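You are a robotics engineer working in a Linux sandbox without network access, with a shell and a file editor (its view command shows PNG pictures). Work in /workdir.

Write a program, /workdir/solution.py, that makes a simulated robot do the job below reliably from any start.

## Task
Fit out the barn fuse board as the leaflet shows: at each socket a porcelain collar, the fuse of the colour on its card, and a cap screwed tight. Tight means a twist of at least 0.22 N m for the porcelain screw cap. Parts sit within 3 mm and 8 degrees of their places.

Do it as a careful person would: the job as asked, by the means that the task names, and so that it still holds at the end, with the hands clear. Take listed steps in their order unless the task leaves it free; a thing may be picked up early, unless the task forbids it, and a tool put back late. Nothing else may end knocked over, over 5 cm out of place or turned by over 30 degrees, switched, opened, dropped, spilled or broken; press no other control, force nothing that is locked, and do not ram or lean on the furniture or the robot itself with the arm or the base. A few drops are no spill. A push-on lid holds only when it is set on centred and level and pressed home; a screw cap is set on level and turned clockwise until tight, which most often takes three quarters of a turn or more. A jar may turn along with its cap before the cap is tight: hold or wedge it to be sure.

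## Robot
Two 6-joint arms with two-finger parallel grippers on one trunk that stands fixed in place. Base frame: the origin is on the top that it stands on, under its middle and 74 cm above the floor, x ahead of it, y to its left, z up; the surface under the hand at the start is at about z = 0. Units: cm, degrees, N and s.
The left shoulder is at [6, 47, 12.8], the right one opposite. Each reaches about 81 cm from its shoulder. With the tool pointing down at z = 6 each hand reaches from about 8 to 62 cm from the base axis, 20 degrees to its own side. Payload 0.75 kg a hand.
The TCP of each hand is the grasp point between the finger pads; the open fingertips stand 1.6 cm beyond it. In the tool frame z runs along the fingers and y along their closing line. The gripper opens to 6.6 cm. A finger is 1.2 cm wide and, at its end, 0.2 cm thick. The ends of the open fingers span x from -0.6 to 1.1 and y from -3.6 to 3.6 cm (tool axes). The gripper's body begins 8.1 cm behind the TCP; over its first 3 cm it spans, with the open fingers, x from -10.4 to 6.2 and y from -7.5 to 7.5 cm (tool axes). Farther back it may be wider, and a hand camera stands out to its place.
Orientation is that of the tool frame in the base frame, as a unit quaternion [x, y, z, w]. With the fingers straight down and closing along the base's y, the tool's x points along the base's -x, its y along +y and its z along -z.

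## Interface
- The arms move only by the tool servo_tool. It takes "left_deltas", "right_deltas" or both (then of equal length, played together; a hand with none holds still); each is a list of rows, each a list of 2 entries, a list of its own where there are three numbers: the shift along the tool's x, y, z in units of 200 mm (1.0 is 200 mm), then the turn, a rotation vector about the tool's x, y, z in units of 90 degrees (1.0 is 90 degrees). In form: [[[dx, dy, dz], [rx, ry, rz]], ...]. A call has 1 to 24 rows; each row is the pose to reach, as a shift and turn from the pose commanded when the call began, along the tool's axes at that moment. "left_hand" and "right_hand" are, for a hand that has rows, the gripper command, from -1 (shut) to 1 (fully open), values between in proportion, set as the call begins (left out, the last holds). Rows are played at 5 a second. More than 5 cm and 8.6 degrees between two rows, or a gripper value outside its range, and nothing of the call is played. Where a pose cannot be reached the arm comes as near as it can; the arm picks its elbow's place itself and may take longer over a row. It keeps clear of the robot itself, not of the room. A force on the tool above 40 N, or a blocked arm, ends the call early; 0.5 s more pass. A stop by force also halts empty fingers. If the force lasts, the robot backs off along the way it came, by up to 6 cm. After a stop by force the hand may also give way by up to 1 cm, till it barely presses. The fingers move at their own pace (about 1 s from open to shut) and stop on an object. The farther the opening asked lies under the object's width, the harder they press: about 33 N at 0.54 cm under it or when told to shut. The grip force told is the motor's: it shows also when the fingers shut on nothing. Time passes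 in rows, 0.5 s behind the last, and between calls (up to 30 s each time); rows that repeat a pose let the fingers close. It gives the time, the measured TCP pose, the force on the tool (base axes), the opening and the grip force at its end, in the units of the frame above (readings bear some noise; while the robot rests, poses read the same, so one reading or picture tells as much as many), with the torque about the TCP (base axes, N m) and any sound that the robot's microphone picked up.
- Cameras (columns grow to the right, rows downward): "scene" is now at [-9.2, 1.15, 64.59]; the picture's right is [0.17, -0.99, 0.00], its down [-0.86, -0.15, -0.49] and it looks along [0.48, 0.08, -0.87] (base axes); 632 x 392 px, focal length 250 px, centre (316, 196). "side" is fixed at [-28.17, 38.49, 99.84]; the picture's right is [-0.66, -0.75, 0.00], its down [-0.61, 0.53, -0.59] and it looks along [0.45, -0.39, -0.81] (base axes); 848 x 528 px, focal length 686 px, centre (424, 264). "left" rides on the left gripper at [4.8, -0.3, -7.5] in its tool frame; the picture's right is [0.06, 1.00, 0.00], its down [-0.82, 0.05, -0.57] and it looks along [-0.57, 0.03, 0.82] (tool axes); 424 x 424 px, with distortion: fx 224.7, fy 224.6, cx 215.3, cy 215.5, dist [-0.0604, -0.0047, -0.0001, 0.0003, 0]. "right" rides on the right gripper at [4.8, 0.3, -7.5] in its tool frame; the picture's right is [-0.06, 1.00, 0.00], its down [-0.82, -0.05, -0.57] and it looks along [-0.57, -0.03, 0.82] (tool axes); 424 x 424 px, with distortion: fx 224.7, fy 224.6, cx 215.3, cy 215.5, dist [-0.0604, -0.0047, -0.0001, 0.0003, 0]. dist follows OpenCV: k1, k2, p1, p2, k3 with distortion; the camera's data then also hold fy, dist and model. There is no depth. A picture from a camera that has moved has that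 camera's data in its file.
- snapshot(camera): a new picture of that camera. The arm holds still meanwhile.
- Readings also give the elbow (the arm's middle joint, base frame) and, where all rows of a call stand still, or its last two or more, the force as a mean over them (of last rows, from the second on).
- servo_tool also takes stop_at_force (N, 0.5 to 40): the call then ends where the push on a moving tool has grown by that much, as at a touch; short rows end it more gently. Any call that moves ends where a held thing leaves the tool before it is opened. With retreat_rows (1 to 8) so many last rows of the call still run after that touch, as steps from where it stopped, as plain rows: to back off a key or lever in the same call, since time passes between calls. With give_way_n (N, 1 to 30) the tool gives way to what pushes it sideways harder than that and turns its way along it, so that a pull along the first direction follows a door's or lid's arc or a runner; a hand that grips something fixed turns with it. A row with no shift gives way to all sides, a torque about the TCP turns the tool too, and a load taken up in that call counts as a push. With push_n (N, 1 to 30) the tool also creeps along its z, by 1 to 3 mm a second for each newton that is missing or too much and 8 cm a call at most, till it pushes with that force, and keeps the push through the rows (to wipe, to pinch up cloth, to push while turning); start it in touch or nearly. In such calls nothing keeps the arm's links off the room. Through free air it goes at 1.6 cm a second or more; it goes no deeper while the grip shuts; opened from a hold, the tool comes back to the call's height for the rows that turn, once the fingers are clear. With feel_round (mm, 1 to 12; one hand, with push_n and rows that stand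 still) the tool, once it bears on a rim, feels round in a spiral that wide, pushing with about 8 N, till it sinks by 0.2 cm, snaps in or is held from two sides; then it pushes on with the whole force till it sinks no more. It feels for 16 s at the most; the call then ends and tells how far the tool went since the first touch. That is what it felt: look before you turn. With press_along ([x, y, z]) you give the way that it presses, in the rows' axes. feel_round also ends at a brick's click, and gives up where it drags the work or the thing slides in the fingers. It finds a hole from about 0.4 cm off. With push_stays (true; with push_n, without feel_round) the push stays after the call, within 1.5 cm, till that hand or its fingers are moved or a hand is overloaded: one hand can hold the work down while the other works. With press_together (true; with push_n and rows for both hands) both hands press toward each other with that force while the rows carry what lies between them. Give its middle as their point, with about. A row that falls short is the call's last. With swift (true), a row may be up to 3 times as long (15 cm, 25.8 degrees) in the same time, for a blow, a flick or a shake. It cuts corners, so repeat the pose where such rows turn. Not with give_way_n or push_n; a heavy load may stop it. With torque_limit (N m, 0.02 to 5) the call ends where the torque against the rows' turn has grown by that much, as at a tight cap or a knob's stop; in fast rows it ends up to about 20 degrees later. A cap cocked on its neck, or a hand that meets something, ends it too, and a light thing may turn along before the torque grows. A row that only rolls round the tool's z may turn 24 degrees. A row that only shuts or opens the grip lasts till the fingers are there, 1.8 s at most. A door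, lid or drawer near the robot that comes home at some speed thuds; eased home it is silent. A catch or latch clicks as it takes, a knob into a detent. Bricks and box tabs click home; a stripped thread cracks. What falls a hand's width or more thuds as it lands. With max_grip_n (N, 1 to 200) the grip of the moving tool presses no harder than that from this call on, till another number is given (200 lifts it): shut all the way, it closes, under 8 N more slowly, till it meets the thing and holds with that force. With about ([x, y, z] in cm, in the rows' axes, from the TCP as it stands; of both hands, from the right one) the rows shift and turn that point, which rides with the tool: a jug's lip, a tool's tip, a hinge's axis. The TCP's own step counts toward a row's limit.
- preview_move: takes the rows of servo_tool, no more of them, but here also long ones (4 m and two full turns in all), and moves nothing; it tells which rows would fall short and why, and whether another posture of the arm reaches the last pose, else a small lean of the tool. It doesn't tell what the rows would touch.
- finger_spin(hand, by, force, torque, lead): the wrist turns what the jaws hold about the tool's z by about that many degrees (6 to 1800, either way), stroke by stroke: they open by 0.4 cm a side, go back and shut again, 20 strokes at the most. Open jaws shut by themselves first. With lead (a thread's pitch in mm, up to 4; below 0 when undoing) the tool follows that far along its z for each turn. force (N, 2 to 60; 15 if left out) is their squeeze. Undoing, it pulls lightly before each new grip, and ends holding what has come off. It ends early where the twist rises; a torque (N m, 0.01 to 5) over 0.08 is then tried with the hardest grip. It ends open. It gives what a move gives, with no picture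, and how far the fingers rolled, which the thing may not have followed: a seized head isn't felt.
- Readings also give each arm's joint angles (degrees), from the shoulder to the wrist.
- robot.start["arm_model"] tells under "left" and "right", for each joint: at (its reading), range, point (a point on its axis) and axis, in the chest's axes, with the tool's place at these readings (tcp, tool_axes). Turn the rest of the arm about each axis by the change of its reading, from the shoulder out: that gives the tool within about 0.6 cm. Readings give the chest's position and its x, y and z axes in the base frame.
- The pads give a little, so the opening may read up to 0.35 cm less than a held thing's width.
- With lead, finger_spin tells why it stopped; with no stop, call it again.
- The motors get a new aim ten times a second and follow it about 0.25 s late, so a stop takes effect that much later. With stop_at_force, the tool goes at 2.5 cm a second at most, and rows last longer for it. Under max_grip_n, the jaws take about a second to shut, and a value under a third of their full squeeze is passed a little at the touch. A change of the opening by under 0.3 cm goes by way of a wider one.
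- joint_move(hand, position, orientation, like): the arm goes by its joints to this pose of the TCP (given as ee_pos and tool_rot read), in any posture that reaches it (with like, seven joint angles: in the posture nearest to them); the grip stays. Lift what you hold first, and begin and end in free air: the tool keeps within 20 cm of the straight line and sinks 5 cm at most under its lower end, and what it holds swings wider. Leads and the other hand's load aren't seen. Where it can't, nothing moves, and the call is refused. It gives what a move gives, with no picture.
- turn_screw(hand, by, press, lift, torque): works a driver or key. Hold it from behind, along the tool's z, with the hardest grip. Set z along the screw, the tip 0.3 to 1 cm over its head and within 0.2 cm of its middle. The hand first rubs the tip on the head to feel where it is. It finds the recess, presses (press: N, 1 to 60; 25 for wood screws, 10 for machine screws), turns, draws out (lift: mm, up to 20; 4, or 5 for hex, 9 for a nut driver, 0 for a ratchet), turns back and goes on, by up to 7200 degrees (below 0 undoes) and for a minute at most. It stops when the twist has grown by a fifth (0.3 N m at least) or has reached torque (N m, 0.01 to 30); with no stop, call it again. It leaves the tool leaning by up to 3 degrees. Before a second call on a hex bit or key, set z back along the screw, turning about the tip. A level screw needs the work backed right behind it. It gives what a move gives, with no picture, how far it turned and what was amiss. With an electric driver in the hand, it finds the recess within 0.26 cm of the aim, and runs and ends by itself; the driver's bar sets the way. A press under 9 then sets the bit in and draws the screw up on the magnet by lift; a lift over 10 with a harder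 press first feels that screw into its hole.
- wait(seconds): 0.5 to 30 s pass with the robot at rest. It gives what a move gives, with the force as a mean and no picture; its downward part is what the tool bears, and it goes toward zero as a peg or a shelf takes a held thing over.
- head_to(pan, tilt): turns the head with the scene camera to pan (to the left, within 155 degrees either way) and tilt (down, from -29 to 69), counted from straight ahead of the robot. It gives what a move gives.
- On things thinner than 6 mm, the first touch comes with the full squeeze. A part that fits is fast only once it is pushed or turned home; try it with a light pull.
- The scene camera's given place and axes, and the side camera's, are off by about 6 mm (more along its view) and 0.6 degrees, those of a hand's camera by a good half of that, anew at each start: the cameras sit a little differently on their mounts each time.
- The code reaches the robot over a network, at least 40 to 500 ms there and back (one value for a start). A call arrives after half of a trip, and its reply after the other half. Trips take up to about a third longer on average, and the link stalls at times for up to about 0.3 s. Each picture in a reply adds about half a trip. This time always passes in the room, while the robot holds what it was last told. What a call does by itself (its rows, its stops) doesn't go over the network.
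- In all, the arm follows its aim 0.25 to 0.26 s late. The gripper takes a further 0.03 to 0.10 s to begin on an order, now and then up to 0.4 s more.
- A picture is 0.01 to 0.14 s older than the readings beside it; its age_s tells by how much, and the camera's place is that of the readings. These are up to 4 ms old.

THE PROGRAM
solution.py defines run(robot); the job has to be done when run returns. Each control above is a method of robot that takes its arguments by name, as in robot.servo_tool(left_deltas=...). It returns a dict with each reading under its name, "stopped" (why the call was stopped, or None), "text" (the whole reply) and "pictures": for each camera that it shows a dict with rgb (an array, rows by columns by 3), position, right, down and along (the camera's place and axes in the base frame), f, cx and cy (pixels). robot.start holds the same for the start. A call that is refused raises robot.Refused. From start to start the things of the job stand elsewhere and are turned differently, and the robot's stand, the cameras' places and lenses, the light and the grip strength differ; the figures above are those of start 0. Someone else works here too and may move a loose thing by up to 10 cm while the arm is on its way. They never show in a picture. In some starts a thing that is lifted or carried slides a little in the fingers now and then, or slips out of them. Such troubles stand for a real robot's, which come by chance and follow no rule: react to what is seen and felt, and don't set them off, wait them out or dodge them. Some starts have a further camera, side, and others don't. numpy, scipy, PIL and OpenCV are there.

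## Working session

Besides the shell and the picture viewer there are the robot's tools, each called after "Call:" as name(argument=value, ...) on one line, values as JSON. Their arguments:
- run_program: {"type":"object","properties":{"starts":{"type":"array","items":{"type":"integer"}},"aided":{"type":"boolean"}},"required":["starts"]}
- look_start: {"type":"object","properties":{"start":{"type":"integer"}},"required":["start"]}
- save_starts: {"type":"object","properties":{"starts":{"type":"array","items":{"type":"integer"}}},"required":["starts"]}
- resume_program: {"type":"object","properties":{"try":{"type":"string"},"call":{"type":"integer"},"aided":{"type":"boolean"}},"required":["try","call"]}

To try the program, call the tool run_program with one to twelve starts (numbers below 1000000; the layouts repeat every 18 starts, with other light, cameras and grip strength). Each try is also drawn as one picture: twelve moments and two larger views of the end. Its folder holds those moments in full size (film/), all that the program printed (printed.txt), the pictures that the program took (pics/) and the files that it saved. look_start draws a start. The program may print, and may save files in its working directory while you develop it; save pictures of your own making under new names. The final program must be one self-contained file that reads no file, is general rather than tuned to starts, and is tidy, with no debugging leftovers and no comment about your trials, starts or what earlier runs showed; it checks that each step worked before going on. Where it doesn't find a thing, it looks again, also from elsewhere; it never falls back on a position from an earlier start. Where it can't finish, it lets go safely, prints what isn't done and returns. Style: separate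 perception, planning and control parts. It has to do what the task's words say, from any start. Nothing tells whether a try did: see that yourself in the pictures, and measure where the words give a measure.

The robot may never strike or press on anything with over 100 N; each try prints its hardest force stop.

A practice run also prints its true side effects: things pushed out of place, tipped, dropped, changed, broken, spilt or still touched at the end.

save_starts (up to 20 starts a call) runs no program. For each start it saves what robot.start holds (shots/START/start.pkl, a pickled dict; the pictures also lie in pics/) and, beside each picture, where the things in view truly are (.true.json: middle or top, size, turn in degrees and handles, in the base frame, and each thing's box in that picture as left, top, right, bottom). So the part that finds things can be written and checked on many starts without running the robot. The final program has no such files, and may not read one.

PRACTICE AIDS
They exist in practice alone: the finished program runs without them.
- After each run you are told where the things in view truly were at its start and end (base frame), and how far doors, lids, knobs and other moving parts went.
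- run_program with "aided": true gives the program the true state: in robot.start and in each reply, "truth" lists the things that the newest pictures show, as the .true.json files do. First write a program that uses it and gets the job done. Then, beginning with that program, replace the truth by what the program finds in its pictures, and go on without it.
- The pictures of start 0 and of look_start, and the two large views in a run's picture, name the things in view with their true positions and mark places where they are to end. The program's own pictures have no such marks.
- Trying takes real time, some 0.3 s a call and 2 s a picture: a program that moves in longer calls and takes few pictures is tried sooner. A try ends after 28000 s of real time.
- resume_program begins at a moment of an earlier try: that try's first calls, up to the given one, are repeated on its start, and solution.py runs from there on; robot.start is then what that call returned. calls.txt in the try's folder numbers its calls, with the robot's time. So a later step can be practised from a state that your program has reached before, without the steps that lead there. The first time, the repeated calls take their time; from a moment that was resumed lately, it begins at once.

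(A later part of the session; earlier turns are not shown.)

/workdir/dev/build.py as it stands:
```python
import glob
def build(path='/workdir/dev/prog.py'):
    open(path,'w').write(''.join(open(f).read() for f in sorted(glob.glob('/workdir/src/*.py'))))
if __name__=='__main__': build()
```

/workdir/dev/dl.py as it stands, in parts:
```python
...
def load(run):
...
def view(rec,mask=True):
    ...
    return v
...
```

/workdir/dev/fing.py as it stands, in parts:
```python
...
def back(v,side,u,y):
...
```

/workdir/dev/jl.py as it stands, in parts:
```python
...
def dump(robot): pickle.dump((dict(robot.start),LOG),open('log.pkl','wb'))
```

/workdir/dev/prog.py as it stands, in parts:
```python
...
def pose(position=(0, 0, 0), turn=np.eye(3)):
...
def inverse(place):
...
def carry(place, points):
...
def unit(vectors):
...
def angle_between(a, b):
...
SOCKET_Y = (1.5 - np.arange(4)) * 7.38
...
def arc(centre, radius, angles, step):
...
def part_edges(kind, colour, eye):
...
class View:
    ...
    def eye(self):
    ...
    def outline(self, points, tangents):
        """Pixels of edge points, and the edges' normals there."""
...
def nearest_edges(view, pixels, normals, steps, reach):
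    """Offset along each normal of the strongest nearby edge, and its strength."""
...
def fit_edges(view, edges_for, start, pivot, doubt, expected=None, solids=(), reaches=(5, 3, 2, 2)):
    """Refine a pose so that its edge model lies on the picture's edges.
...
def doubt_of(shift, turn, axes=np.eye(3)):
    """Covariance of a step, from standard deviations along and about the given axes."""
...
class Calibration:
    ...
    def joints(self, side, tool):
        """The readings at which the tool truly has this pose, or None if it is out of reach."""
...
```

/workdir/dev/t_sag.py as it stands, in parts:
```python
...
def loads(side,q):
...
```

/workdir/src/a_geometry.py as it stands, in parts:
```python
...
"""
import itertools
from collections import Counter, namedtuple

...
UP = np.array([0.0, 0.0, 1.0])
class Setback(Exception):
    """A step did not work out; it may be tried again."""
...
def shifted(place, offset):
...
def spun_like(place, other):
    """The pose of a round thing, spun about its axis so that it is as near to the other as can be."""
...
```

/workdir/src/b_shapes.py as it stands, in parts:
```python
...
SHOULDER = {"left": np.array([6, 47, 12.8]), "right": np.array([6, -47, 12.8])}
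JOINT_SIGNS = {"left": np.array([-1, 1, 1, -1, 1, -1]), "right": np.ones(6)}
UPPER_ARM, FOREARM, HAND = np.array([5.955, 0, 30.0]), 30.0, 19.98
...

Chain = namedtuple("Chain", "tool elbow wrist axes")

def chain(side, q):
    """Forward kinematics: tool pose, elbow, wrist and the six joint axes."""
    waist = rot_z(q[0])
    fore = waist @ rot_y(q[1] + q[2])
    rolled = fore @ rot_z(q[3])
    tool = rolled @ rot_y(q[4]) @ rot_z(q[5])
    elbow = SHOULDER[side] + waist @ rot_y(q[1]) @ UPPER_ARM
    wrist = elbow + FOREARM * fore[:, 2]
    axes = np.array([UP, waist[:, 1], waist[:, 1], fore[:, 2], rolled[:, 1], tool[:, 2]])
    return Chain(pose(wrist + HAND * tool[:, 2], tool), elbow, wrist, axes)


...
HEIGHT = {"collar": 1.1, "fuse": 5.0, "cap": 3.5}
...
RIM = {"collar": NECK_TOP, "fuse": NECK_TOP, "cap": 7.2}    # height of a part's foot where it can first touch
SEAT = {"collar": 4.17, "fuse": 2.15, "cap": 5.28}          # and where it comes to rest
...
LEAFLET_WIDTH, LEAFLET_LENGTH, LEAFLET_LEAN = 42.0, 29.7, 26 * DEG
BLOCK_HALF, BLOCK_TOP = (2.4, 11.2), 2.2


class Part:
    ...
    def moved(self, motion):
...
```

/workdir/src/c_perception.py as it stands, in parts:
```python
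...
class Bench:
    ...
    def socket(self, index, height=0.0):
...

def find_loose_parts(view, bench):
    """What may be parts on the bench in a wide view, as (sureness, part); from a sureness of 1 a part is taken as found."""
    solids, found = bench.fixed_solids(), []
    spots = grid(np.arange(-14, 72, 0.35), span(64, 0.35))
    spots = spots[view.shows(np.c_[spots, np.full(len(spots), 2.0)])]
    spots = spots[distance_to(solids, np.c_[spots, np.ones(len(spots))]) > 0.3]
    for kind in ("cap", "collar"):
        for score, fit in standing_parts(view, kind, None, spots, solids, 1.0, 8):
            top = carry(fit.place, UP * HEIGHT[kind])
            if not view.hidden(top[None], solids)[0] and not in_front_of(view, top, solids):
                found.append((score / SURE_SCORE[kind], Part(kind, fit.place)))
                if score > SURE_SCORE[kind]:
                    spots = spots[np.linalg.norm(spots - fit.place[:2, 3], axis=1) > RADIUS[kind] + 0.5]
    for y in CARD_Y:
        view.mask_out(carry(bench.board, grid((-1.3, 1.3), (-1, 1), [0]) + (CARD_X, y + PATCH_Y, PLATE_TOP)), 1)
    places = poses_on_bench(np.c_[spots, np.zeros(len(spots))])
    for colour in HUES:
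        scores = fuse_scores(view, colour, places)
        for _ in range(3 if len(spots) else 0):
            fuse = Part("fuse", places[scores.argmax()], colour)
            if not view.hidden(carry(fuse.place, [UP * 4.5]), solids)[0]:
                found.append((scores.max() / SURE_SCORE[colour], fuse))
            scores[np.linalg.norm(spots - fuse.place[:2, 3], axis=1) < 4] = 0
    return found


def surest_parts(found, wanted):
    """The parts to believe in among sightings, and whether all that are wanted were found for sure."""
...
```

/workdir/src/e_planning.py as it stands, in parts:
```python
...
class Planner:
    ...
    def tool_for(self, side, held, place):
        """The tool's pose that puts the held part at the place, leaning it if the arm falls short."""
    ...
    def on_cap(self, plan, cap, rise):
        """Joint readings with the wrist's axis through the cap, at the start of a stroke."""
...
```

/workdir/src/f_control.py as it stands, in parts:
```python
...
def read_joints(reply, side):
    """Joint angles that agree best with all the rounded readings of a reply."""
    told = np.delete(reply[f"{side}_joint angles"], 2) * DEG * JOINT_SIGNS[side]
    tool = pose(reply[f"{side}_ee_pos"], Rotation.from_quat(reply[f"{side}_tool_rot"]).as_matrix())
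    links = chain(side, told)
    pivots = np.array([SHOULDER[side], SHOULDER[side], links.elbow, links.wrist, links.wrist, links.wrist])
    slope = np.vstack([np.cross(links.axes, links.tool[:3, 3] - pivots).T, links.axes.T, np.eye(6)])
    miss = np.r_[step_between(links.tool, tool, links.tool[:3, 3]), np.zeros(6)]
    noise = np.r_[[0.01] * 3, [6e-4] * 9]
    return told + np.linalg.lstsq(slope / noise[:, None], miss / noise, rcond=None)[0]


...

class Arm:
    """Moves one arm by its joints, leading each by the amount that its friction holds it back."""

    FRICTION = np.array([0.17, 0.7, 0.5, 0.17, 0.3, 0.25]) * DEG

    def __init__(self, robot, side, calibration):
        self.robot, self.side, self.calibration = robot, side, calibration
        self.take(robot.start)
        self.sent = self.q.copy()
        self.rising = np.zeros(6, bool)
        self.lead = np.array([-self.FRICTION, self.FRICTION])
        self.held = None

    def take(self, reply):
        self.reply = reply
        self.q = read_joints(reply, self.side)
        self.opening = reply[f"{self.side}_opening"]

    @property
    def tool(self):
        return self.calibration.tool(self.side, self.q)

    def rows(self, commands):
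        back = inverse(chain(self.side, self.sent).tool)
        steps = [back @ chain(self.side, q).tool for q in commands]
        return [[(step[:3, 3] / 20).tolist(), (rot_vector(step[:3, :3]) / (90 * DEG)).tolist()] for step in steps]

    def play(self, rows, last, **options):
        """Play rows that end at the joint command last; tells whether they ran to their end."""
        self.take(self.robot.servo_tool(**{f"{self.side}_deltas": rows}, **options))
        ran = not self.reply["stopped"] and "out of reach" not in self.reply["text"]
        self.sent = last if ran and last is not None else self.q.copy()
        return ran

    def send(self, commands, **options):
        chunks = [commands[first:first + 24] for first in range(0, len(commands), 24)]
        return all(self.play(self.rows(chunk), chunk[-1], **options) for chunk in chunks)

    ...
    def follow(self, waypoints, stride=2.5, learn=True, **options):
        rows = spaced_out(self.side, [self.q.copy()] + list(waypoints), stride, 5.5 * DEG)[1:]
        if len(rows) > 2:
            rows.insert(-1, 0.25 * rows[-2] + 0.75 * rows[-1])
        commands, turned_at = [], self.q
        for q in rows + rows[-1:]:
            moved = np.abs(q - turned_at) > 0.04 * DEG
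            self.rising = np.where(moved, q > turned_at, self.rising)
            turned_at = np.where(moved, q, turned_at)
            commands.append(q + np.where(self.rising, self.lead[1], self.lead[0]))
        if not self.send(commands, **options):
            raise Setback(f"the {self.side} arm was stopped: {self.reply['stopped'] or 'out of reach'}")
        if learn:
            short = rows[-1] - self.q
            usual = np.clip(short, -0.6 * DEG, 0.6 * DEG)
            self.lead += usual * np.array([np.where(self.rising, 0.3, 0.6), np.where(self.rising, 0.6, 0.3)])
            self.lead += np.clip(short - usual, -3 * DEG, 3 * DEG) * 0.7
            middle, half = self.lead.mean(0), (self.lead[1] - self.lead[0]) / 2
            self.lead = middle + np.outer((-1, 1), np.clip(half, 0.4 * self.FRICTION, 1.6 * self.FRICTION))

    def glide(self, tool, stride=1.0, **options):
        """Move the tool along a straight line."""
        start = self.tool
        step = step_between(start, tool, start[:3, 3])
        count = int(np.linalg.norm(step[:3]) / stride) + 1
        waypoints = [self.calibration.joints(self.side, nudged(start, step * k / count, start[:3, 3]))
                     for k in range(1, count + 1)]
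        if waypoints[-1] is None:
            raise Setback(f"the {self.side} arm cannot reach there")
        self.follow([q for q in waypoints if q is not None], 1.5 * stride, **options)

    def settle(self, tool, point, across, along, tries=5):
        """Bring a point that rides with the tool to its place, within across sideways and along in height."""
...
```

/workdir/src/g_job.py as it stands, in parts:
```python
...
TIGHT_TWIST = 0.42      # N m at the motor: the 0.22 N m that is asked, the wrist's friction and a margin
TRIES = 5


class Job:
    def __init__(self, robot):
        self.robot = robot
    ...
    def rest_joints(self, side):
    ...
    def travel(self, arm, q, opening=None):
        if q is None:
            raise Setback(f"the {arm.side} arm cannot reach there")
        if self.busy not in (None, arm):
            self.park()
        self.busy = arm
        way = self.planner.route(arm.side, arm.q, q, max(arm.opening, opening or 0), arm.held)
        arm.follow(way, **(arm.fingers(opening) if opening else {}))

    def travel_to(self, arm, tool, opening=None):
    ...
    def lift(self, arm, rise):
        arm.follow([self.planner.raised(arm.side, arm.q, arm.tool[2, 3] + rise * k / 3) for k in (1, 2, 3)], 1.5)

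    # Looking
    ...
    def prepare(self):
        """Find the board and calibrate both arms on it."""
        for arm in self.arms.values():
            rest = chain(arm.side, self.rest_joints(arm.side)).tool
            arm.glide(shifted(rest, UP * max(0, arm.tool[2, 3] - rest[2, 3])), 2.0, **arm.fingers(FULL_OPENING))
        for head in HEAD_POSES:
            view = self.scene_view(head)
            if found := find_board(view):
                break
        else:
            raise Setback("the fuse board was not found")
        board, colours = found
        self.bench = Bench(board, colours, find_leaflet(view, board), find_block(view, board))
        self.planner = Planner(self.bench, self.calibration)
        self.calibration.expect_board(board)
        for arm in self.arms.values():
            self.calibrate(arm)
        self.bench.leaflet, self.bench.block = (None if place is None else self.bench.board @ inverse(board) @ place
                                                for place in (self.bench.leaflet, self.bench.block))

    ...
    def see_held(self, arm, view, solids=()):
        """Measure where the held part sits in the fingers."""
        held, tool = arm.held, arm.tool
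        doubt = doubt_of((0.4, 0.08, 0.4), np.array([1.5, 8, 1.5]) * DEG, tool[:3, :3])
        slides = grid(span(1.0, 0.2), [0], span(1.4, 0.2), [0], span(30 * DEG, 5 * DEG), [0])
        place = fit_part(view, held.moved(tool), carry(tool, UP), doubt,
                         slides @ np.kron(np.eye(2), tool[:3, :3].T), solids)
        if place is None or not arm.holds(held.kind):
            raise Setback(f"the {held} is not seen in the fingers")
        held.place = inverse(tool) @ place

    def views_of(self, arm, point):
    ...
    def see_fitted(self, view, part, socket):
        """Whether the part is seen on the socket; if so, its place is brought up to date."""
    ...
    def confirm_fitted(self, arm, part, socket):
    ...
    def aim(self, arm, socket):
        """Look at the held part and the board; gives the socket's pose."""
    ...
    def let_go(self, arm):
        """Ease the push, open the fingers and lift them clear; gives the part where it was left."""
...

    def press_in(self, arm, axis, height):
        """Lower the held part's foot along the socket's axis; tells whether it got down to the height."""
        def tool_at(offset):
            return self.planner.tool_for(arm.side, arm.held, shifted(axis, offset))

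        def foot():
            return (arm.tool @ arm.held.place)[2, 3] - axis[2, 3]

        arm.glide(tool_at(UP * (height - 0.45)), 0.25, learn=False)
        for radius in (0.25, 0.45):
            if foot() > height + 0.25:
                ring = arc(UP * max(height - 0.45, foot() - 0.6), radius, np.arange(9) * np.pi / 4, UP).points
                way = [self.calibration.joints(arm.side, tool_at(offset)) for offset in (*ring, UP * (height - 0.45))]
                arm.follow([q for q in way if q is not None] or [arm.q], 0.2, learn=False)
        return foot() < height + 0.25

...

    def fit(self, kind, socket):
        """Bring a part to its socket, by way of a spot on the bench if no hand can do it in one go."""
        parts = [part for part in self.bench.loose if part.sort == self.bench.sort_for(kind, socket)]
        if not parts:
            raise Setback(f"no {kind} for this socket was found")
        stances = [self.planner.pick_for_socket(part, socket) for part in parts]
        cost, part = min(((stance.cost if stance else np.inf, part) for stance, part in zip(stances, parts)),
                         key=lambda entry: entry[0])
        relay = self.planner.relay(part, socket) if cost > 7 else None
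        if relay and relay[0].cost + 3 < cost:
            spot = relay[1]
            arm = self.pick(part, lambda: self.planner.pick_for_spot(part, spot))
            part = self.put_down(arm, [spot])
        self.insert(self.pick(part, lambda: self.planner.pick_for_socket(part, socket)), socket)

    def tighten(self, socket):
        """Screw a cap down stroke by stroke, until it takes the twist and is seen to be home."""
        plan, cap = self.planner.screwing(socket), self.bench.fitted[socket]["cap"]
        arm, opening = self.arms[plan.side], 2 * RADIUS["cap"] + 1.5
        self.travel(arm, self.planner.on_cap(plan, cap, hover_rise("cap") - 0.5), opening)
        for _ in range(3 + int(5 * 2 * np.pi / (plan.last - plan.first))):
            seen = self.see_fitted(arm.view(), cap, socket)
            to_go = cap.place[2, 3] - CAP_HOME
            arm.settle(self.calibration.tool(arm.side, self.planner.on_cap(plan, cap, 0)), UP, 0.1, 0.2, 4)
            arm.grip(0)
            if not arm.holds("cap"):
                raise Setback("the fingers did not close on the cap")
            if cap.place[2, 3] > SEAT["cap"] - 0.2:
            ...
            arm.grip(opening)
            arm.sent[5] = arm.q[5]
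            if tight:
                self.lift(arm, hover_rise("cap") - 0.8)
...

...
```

View /workdir/v/b2.png

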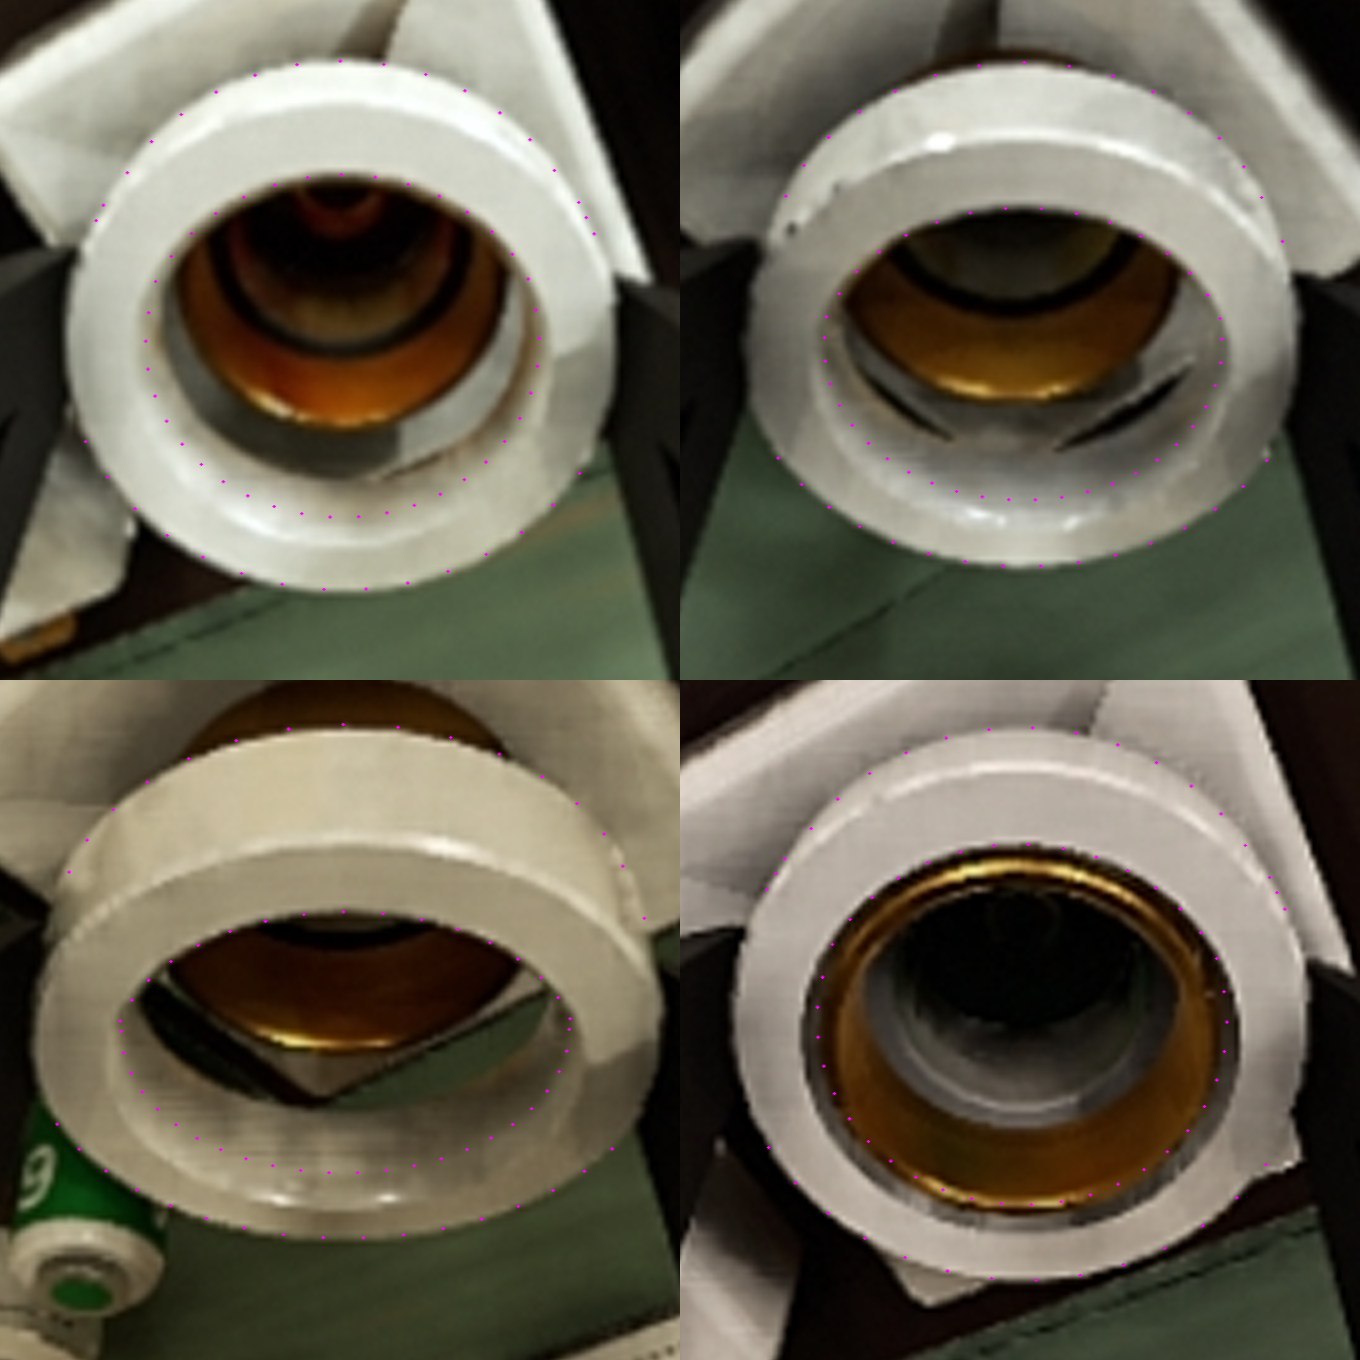

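```bash
cd /workdir; cat > dev/t_bias3.py <<'E'
from dl import *
import glob
DEG=P.DEG
V=[]
for f in sorted(glob.glob('/workdir/runs/013_*/data.pkl')):
    D=load(f.split('/')[-2]);st=D['state'];Bt=P.pose((round(st[0]/5)*5,round(st[1]/5)*5,0))
    for r in D['data']:
        if r['caller']!='aim' or not r['truth'] or r['held'][0]!='collar': continue
        fp=[x for x in r['fits'] if x[0]=='fit_part'];fb=[x for x in r['fits'] if x[0]=='see_board']
        if not fp or not fb or fb[0][2]<.5: continue
        part=r['place']@max(fp,key=lambda x:x[2])[1];board=r['place']@fb[0][1];mid=P.carry(part,P.UP*.55)
        T=[t for t in r['truth'] if 'collar' in t['name']];t=np.array(min(T,key=lambda t:np.linalg.norm(mid-t['centre']))['centre'])
        if np.linalg.norm(t-mid)>1.2: continue
        V.append((view(r),r['tool'],part,board,P.carry(P.inverse(Bt),t)))
pickle.dump(V,open('/workdir/dev/heldcollars.pkl','wb'))
# neck residuals through the bore
res=[]
for v,tool,part,board,true in V:
    s=np.abs(P.SOCKET_Y-true[1]).argmin();S=board@P.pose((0,P.SOCKET_Y[s],0));eye=P.carry(P.inverse(S),v.eye)
    E=P.arc(P.UP*P.NECK_TOP,P.NECK_RADIUS,np.arctan2(eye[1],eye[0])+np.pi+np.linspace(-.5,.5,9),P.OFF_BRASS)
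    px,n=v.outline(P.carry(S,E.points),E.tangents@S[:3,:3].T);o,st=P.nearest_edges(v,px,n,E.steps,4)
    res.append((np.degrees(P.angle_between(tool[:3,2],-P.UP)),np.median(o),np.median(st)))
res=np.array(res)
for lo,hi in((0,6),(6,17),(17,26),(26,60)):
    m=(res[:,0]>=lo)&(res[:,0]<hi);print(lo,m.sum(),res[m,1:].mean(0),res[m,1:].std(0))
B=P.BRIGHTER;base=P.part_lines
def trial(name,arcs):
    P.part_lines=lambda k,c:(arcs,(0.2,0.9,2.345,-B));R=[]
    for v,tool,part,board,true in V:
        f=P.fit_edges(v,lambda e:P.part_edges('collar',None,e),part,P.carry(tool,P.UP),P.doubt_of((0.4,0.08,0.4),np.array([1.5,8,1.5])*DEG,tool[:3,:3]),reaches=(4,3,2,2))
        h=P.unit(-tool[:3,0]*[1,1,0]);H=np.array([h,np.cross(P.UP,h),P.UP])
        R.append((np.degrees(P.angle_between(tool[:3,2],-P.UP)),*H@(P.carry(P.inverse(board),P.carry(f.place,P.UP*.55))-true),f.support,np.degrees((f.place[:3,2]-part[:3,2])@h)))
    R=np.array(R);print(name)
    for lo,hi in((0,6),(6,17),(17,26),(26,60)):
        m=(R[:,0]>=lo)&(R[:,0]<hi);print('  ',lo,R[m,1:].mean(0),R[m,1:].std(0))
A=base('collar',None)[0]
trial('now',A);trial('no far bore',A[:3]);trial('bottom bore',A[:3]+[('far',0.0,1.69,B)])
E
cd dev; python t_bias3.py
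```

```text
0 47 [-1.07 30.76] [ 1.58 16.31]
6 19 [-0.42 40.79] [ 1.33 13.3 ]
17 11 [-0.95 45.78] [ 1.72 22.42]
26 9 [ 0.25 29.83] [ 0.88 15.6 ]
now
   0 [-0.09 -0.   -0.02  0.83 -0.02] [0.04 0.04 0.05 0.05 0.08]
   6 [-0.12  0.   -0.04  0.88  0.01] [0.07 0.04 0.05 0.04 0.03]
   17 [-0.1  -0.01 -0.09  0.83  0.01] [0.08 0.03 0.06 0.13 0.03]
   26 [-0.05 -0.01 -0.13  0.88  0.02] [0.04 0.04 0.03 0.04 0.04]
no far bore
   0 [-0.09 -0.01 -0.02  0.93 -0.09] [0.04 0.04 0.05 0.05 0.2 ]
   6 [-0.12  0.   -0.05  0.97 -0.07] [0.06 0.04 0.04 0.03 0.15]
   17 [-0.1  -0.02 -0.09  0.89  0.04] [0.07 0.03 0.06 0.14 0.2 ]
   26 [-0.07 -0.01 -0.11  0.93  0.2 ] [0.04 0.04 0.02 0.04 0.08]
bottom bore
   0 [-0.08 -0.01 -0.02  0.75 -0.53] [0.04 0.04 0.05 0.05 0.34]
   6 [-0.11  0.   -0.05  0.79 -0.51] [0.06 0.05 0.04 0.04 0.36]
   17 [-0.1  -0.02 -0.06  0.7  -0.55] [0.08 0.03 0.06 0.1  0.46]
   26 [-0.06 -0.01 -0.12  0.67  0.07] [0.04 0.03 0.03 0.05 0.11]
```

```bash
cd /workdir; cat > dev/moved.py <<'E'
import sys,glob,pickle,numpy as np
for f in sorted(glob.glob(f'/workdir/runs/{sys.argv[1]}_*/data.pkl')):
    D=pickle.load(open(f,'rb'));known=[];ev=[]
    sc=[r for r in D['data'] if r['truth']]
    if not sc: continue
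    first=sc[0]['truth']
    for r in sc:
        for t in r['truth']:
            c=np.array(t['centre'])
            base={'colla':.6,'screw':1.7}.get(t['name'].split()[1][:5],2.5 if 'cartridge' in t['name'] else None)
            if base is None or c[2]>base+.05: continue
            if not any(t['name']==u['name'] and np.linalg.norm(c-u['centre'])<.8 for u in first+known):
                known.append(t);ev.append((r['n'],t['name'],t['centre'],t.get('tilt')))
    print(f.split('/')[-2],len(first),ev)
E
python dev/moved.py '01[23]'
```

```text
012_start0 13 [(167, 'porcelain collar', [34.7, -6.1, 0.6], 0), (264, 'porcelain collar', [10.6, -9.3, 0.6], 0)]
012_start13 13 []
012_start16 13 []
012_start4 12 [(314, 'green fuse cartridge', [6.3, -17.2, 1.1], 90)]
013_start18 13 []
013_start19 13 []
013_start20 12 []
013_start21 13 []
013_start22 12 []
013_start23 12 []
013_start24 13 [(60, 'porcelain collar', [16.8, 3.0, 0.6], 0)]
013_start25 13 [(88, 'porcelain collar', [51.1, -4.7, 0.6], 0), (204, 'green fuse cartridge', [19.9, 1.5, 2.5], 0)]
```

```bash
cd /workdir; grep -v "fit fit_on_socket" runs/013_start21/log.txt | awk -F'[][ ]' '$2>=594 && $2<=604' | cut -c1-520; grep -h -A3 -B3 "PUT_DOWN" runs/013_start24/log.txt | cut -c1-200;  grep -h "PICK_FOR" runs/013_start24/log.txt | head -5;  grep -h -B12 "PUT_DOWN" runs/013_start25/log.txt | tail -13| cut -c1-200
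```

```text
[596 1192s] REPLY servo_tool stopped in row 7 (right hand): the torque grew by the amount asked; the commanded pose is now the measured one ["right joints allow a turn about the tool's z of: [180.0, -170.0]", 'stopped in row 7 (right hand): the torque grew by the amount asked; the commanded pose is now the measured one']
[596 1192s] ROLL False -4 [35.42 -5.72  7.5 ] [-4.7, -5.6, 0.4] -0.05
[601 1198s] TURN_CAP True -2.3 0.48
[602 1200s] REPLY servo_tool None ["right hand out of reach, approached as far as the arm can: row 1 (row 1: the arm can't take that pose from this posture; short by 0.0 cm and 3.0 degrees)", "right joints allow a turn about the tool's z of: [170.0, -170.0]"]
[602 1200s] grip 5.0 -> 4.98 0.1
[603 1201s]   move r 2.65 to [35.5 -5.8 10.1] err [-0.05  0.14 -0.47] dq [-0.   -1.16 -3.16  0.    4.32 -0.03] eq [ 0.05  0.78 -0.43  0.24  0.17 -0.13]
[604 1201s] SEE_FITTED True cap [-0.07 -0.04  4.2 ] [ 0.  -0.6] ([35.0, -6.1, 5.9], 0)
[58 154s] grip 5.9 -> 5.89 0.1
[59 156s]   move l 1.90 to [16.6  2.8  3.7] err [ 0.02 -0.02  0.07] dq [ 0.   -1.7  -1.2  -0.01  2.9   0.02] eq [ 0.03 -0.04 -0.08 -0.05  0.07 -0.07]
[60 156s] fit standing_parts sup 0.87 n 72 [-0.07  0.03  0.02] [0.1 0.  0. ]
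[60 156s] PUT_DOWN [16.6   2.95  0.02]
[60 156s] STEP pick ('collar', array([16.6,  2.9,  0. ]))
[60 156s] PICK_FOR_SOCKET collar ('right', np.float64(0.6), 0)
[62 165s]   move l 49.01 to [26.8 47.1 21.9] err [-0.16 -0.24  0.3 ] dq [ 76.72 -54.14  28.28  -0.11  27.46   1.62] eq [ 0.63 -1.24  0.29 -1.33 -0.4   0.99]
[39 113s] PICK_FOR_SOCKET collar ('left', np.float64(10.2), 37)
[39 113s] PICK_FOR_SOCKET collar ('left', np.float64(9.9), 37)
[39 113s] PICK_FOR_SOCKET collar ('left', np.float64(9.5), 37)
[39 113s] PICK_FOR_SOCKET collar ('left', np.float64(10.2), 37)
[39 113s] PICK_FOR_SOCKET collar ('right', np.float64(0.7), 0)
[195 366s]   move r 3.40 to [ 43.2 -13.5   8.3] err [-0.1  -0.07 -0.74] dq [ 0.   -1.98 -3.32 -0.01  5.29  0.01] eq [ 0.    1.15 -0.51  0.03  0.76 -0.04]
[196 366s] fit fit_part sup 0.94 n 60 [0.06 0.09 0.02] [-0.3 -0.7  0. ]
[196 366s] SEE_HELD green fuse [ 0.12 -0.06  4.86] [0.1 0.7] world [ 42.9  -13.82   5.25] [0.4 1. ] ([43.2, -13.7, 5.1], 1)
[197 371s]   move r 27.99 to [19.5  1.6  8.3] err [-0.09 -0.01 -0.03] dq [32.2   0.24 -1.7   0.53  0.27 17.49] eq [ 0.17 -0.05  0.14 -0.2  -0.09 -0.01]
[198 371s] fit fit_part sup 0.86 n 54 [-0.   -0.01  0.01] [-0.1  0.1 -0. ]
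[198 371s] SEE_HELD green fuse [ 0.13 -0.05  4.85] [-0.   0.6] world [19.33  1.4   5.88] [-0.1  0.1] ([19.6, 1.5, 5.9], 0)
[199 373s]   move r 2.79 to [19.5  1.6  5.4] err [-0.01 -0.05 -0.  ] dq [-0.21  1.77  2.43  0.13 -4.31 -0.01] eq [ 0.03 -0.06  0.11 -0.11  0.01 -0.2 ]
[200 374s]   move r 0.48 to [19.5  1.6  5. ] err [ 0.07 -0.02  0.02] dq [-0.03  0.36  0.31  0.12 -0.74  0.19] eq [-0.1  -0.18  0.29  0.03 -0.34 -0.1 ]
[201 375s]   move r 0.03 to [19.6  1.6  5. ] err [ 0.06 -0.02 -0.07] dq [ 0.   -0.02 -0.03 -0.    0.03  0.  ] eq [-0.08  0.07  0.03  0.02 -0.06  0.04]
[202 377s] grip 3.4000000000000004 -> 3.45 0.0
[203 378s]   move r 2.60 to [19.7  1.5  7.4] err [-0.05 -0.19 -0.53] dq [ 0.   -1.54 -2.47 -0.01  4.    0.04] eq [ 0.01  0.46  0.25 -0.02  0.09  0.19]
[204 378s] fit standing_parts sup 0.87 n 67 [-0.08  0.11 -0.02] [0.1 0.1 0. ]
[204 378s] PUT_DOWN [19.56  1.42 -0.02]
```

```bash
cd /workdir; cat > dev/ed.py <<'E'
C='/workdir/src/c_perception.py';G='/workdir/src/g_job.py';F='/workdir/src/f_control.py';PL='/workdir/src/e_planning.py';SH='/workdir/src/b_shapes.py';GE='/workdir/src/a_geometry.py';H='/workdir/dev/harness.py'
def sub(path,a,b):
    s=open(path).read(); assert s.count(a)==1,(path,s.count(a),a); open(path,'w').write(s.replace(a,b))
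def between(path,a,b,new):
    s=open(path).read(); assert s.count(a)==1,(path,a);i=s.index(a);j=s.index(b,i+1) if b else len(s);open(path,'w').write(s[:i]+new+s[j:])
E
cd dev; python - <<'E'
from ed import *
sub(SH,'Chain = namedtuple("Chain", "tool elbow wrist axes")','Chain = namedtuple("Chain", "tool elbow wrist axes pivots")')
sub(SH,'''"""Forward kinematics: tool pose, elbow, wrist and the six joint axes."""''','''"""Forward kinematics: tool pose, elbow, wrist, and the six joint axes with a point on each."""''')
sub(SH,'''    return Chain(pose(wrist + HAND * tool[:, 2], tool), elbow, wrist, axes)
''','''    pivots = np.array([SHOULDER[side], SHOULDER[side], elbow, wrist, wrist, wrist])
    return Chain(pose(wrist + HAND * tool[:, 2], tool), elbow, wrist, axes, pivots)


def joint_loads(side, q):
    """The torque of the arm's own weight about each joint, in link weights times metres."""
    links = chain(side, q)
    middles = np.array([SHOULDER[side] + links.elbow, links.elbow + links.wrist, links.wrist + links.tool[:3, 3]]) / 2
    carried = np.array([[1, 0.8, 1], [1, 0.8, 1], [0, 0.8, 1], [0, 0, 1], [0, 0, 1], [0, 0, 1]])
    levers = (carried[:, :, None] * (middles - links.pivots[:, None])).sum(1)
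    return (links.axes * np.cross(levers, -UP)).sum(1) / 100
''')
sub(F,'''    pivots = np.array([SHOULDER[side], SHOULDER[side], links.elbow, links.wrist, links.wrist, links.wrist])
''','')
sub(F,'links.tool[:3, 3] - pivots)','links.tool[:3, 3] - links.pivots)')
between(F,'class Arm:','    def take(','''class Arm:
    """Moves one arm by its joints, leading each by the amount that its weight and friction hold it back."""

    def __init__(self, robot, side, calibration):
        self.robot, self.side, self.calibration = robot, side, calibration
        self.take(robot.start)
        self.sent = self.q.copy()
        self.sent_is_known = False
        self.rising = np.zeros(6, bool)
        self.learned_lead = np.zeros((2, 6))
        self.held = None

''')
sub(F,'''    def rows(self, commands):''','''    def command_for(self, q):
        load, way = joint_loads(self.side, q), np.where(self.rising, 1, -1)
        lead = (way * (0.15 + 0.75 * np.abs(load)) - 1.2 * load) * DEG
        return q + lead + np.where(self.rising, self.learned_lead[1], self.learned_lead[0])

    def anchor(self):
        """Rows count from the last command, which a stop leaves unknown; in free air this sets it anew."""
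        if not self.sent_is_known:
            command = self.q - 1.2 * DEG * joint_loads(self.side, self.q)
            tool = chain(self.side, command).tool
            like = np.insert(command / DEG * JOINT_SIGNS[self.side], 2, 0)
            with contextlib.suppress(self.robot.Refused):
                self.take(self.robot.joint_move(hand=self.side, position=tool[:3, 3].tolist(), like=like.tolist(),
                                                orientation=Rotation.from_matrix(tool[:3, :3]).as_quat().tolist()))
                self.sent, self.sent_is_known = command, not self.reply["stopped"]

    def rows(self, commands):''')
sub(F,'''        ran = not self.reply["stopped"] and "out of reach" not in self.reply["text"]
        self.sent = last if ran and last is not None else self.q.copy()
        return ran
''','''        ran = not self.reply["stopped"] and "out of reach" not in self.reply["text"]
        if ran and last is not None:
            self.sent = last
        else:
            self.sent, self.sent_is_known = self.q.copy(), False
        return ran
''')
sub(F,"commands.append(q + np.where(self.rising, self.lead[1], self.lead[0]))","commands.append(self.command_for(q))")
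between(F,"            short = rows[-1] - self.q\n","    def glide(",'''            short = np.clip(rows[-1] - self.q, -0.5 * DEG, 0.5 * DEG)
            lead = self.learned_lead + short * np.where([~self.rising, self.rising], 0.6, 0.3)
            middle, half = np.clip(lead.mean(0), -DEG, DEG), np.clip((lead[1] - lead[0]) / 2, -0.1 * DEG, 0.2 * DEG)
            self.learned_lead = middle + np.outer((-1, 1), half)

''')
sub(GE,"import itertools\n","import contextlib\nimport itertools\n")
sub(G,'''        self.busy = arm
        way =''','''        self.busy = arm
        arm.anchor()
        way =''')
sub(G,'''for k in (1, 2, 3)], 1.5)
''','''for k in (1, 2, 3)], 1.5, arm.sent_is_known)
''')
sub(G,'''            rest = chain(arm.side, self.rest_joints(arm.side)).tool
''','''            rest = chain(arm.side, self.rest_joints(arm.side)).tool
            arm.anchor()
''')
# held collar bias
sub(G,'''        held.place = inverse(tool) @ place
''','''        held.place = shifted(inverse(tool) @ place, HELD_BIAS.get(held.kind, 0))
''')
sub(G,'''TRIES = 5
''','''TRIES = 5
HELD_BIAS = {"collar": (-0.11, 0, -0.04)}      # from where a held part is seen to where it is, in the tool frame
# Where a part is aimed at the first go and after each miss: ahead of the socket's axis, and to its side.
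DITHER = ((0, 0), (0, 0), (-0.13, 0), (0.13, 0), (0, 0.13), (0, -0.13), (-0.25, 0), (0.25, 0))
''')
between(G,"    def press_in(","    def fit(self",'''    def press_in(self, arm, axis, height, beyond):
        """Lower the held part's foot along the axis, aiming beyond the height; tells whether it got down there."""
        def tool_at(offset):
            return self.planner.tool_for(arm.side, arm.held, shifted(axis, offset))

        def foot():
            return (arm.tool @ arm.held.place)[2, 3] - axis[2, 3]

        arm.glide(tool_at(UP * (height - beyond)), 0.25, learn=False)
        if foot() > height + 0.25:
            ring = arc(UP * max(height - beyond, foot() - 0.5), 0.3, np.arange(9) * np.pi / 4, UP).points
            way = [self.calibration.joints(arm.side, tool_at(offset)) for offset in (*ring, ring.mean(0))]
            arm.follow([q for q in way if q is not None] or [arm.q], 0.2, learn=False)
            if foot() < ring[0, 2] + 0.25:
                arm.glide(tool_at(UP * (height - beyond)), 0.25, learn=False)
        return foot() < height + 0.25

    def insert(self, arm, socket):
        """Set the held part on its seat, let go of it and check that it is there."""
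        held, kind = arm.held, arm.held.kind
        facing = self.planner.facing(arm.side, held, socket)
        if facing is None:
            raise Setback(f"the {held} cannot be set on its socket as it is held")

        def over(axis, rise):
            return self.planner.tool_for(arm.side, held, shifted(axis, UP * (RIM[kind] + rise)))

        def aimed(offset):
            return spun_like(self.aim(arm, socket), facing) @ pose((*offset, 0))

        self.travel_to(arm, over(spun_like(self.bench.socket(socket), facing), 1.4))
        for offset in DITHER:
            for rise, across in ((0.55, 0.12), (0.35, 0.07)):
                axis = aimed(offset)
                arm.settle(over(axis, rise), held.place[:3, 3], across, 0.2, 4)
            if self.press_in(arm, axis, RIM[kind] - 0.7, 0.0) and self.press_in(arm, axis, SEAT[kind], 0.45):
                self.see_fitted(arm.view(), held.moved(arm.tool), socket)
                break
            self.lift(arm, RIM[kind] + 0.8 - (arm.tool @ held.place)[2, 3])
        else:
            raise Setback(f"the {held} does not go onto its socket")
        part = self.let_go(arm)
        self.confirm_fitted(arm, part, socket)
        self.bench.fitted[socket][kind] = part

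''')
sub(G,'''        for _ in range(3 + int(5 * 2 * np.pi / (plan.last - plan.first))):
''','''        arm.settle(self.calibration.tool(arm.side, self.planner.on_cap(plan, cap, 2.2)), UP, 0.25, 0.3, 3)
        for _ in range(3 + int(5 * 2 * np.pi / (plan.last - plan.first))):
''')
sub(G,'''            arm.sent[5] = arm.q[5]
''','')
# bench edges
sub(SH,'''BLOCK_HALF, BLOCK_TOP = (2.4, 11.2), 2.2
''','''BLOCK_HALF, BLOCK_TOP = (2.4, 11.2), 2.2
BENCH_BACK, BENCH_HALF_WIDTH = 43.0, 65.0                   # from the board
''')
sub(C,'''    return found


def surest_parts(''','''    return [(sureness * (1 if against_bench(view, part, bench.board) else 0.4), part) for sureness, part in found]


def surest_parts(''')
sub(C,'''def find_loose_parts(''','''def against_bench(view, part, board):
    """Whether the part is seen with the bench behind it, and not the room."""
    top = part.middle + UP * HEIGHT[part.kind] / 2
    x, y, _ = carry(inverse(board), view.eye + (top - view.eye) * view.eye[2] / (view.eye[2] - top[2]))
    return x < BENCH_BACK - 2 and abs(y) < BENCH_HALF_WIDTH - 2


def find_loose_parts(''')
E
cd ..; python dev/build.py; cd dev; python - <<'E'
from dl import *
q=np.radians([10,20,80,0,80,0]);print(P.joint_loads('left',q))
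exec(open('t_sag.py').read().split('for run')[0].split('DEG=P.DEG')[1]);print(loads('left',q)/100)
E
```

```text
[0.   0.78 0.41 0.   0.   0.  ]
[0.   0.78 0.41 0.   0.   0.  ]
```

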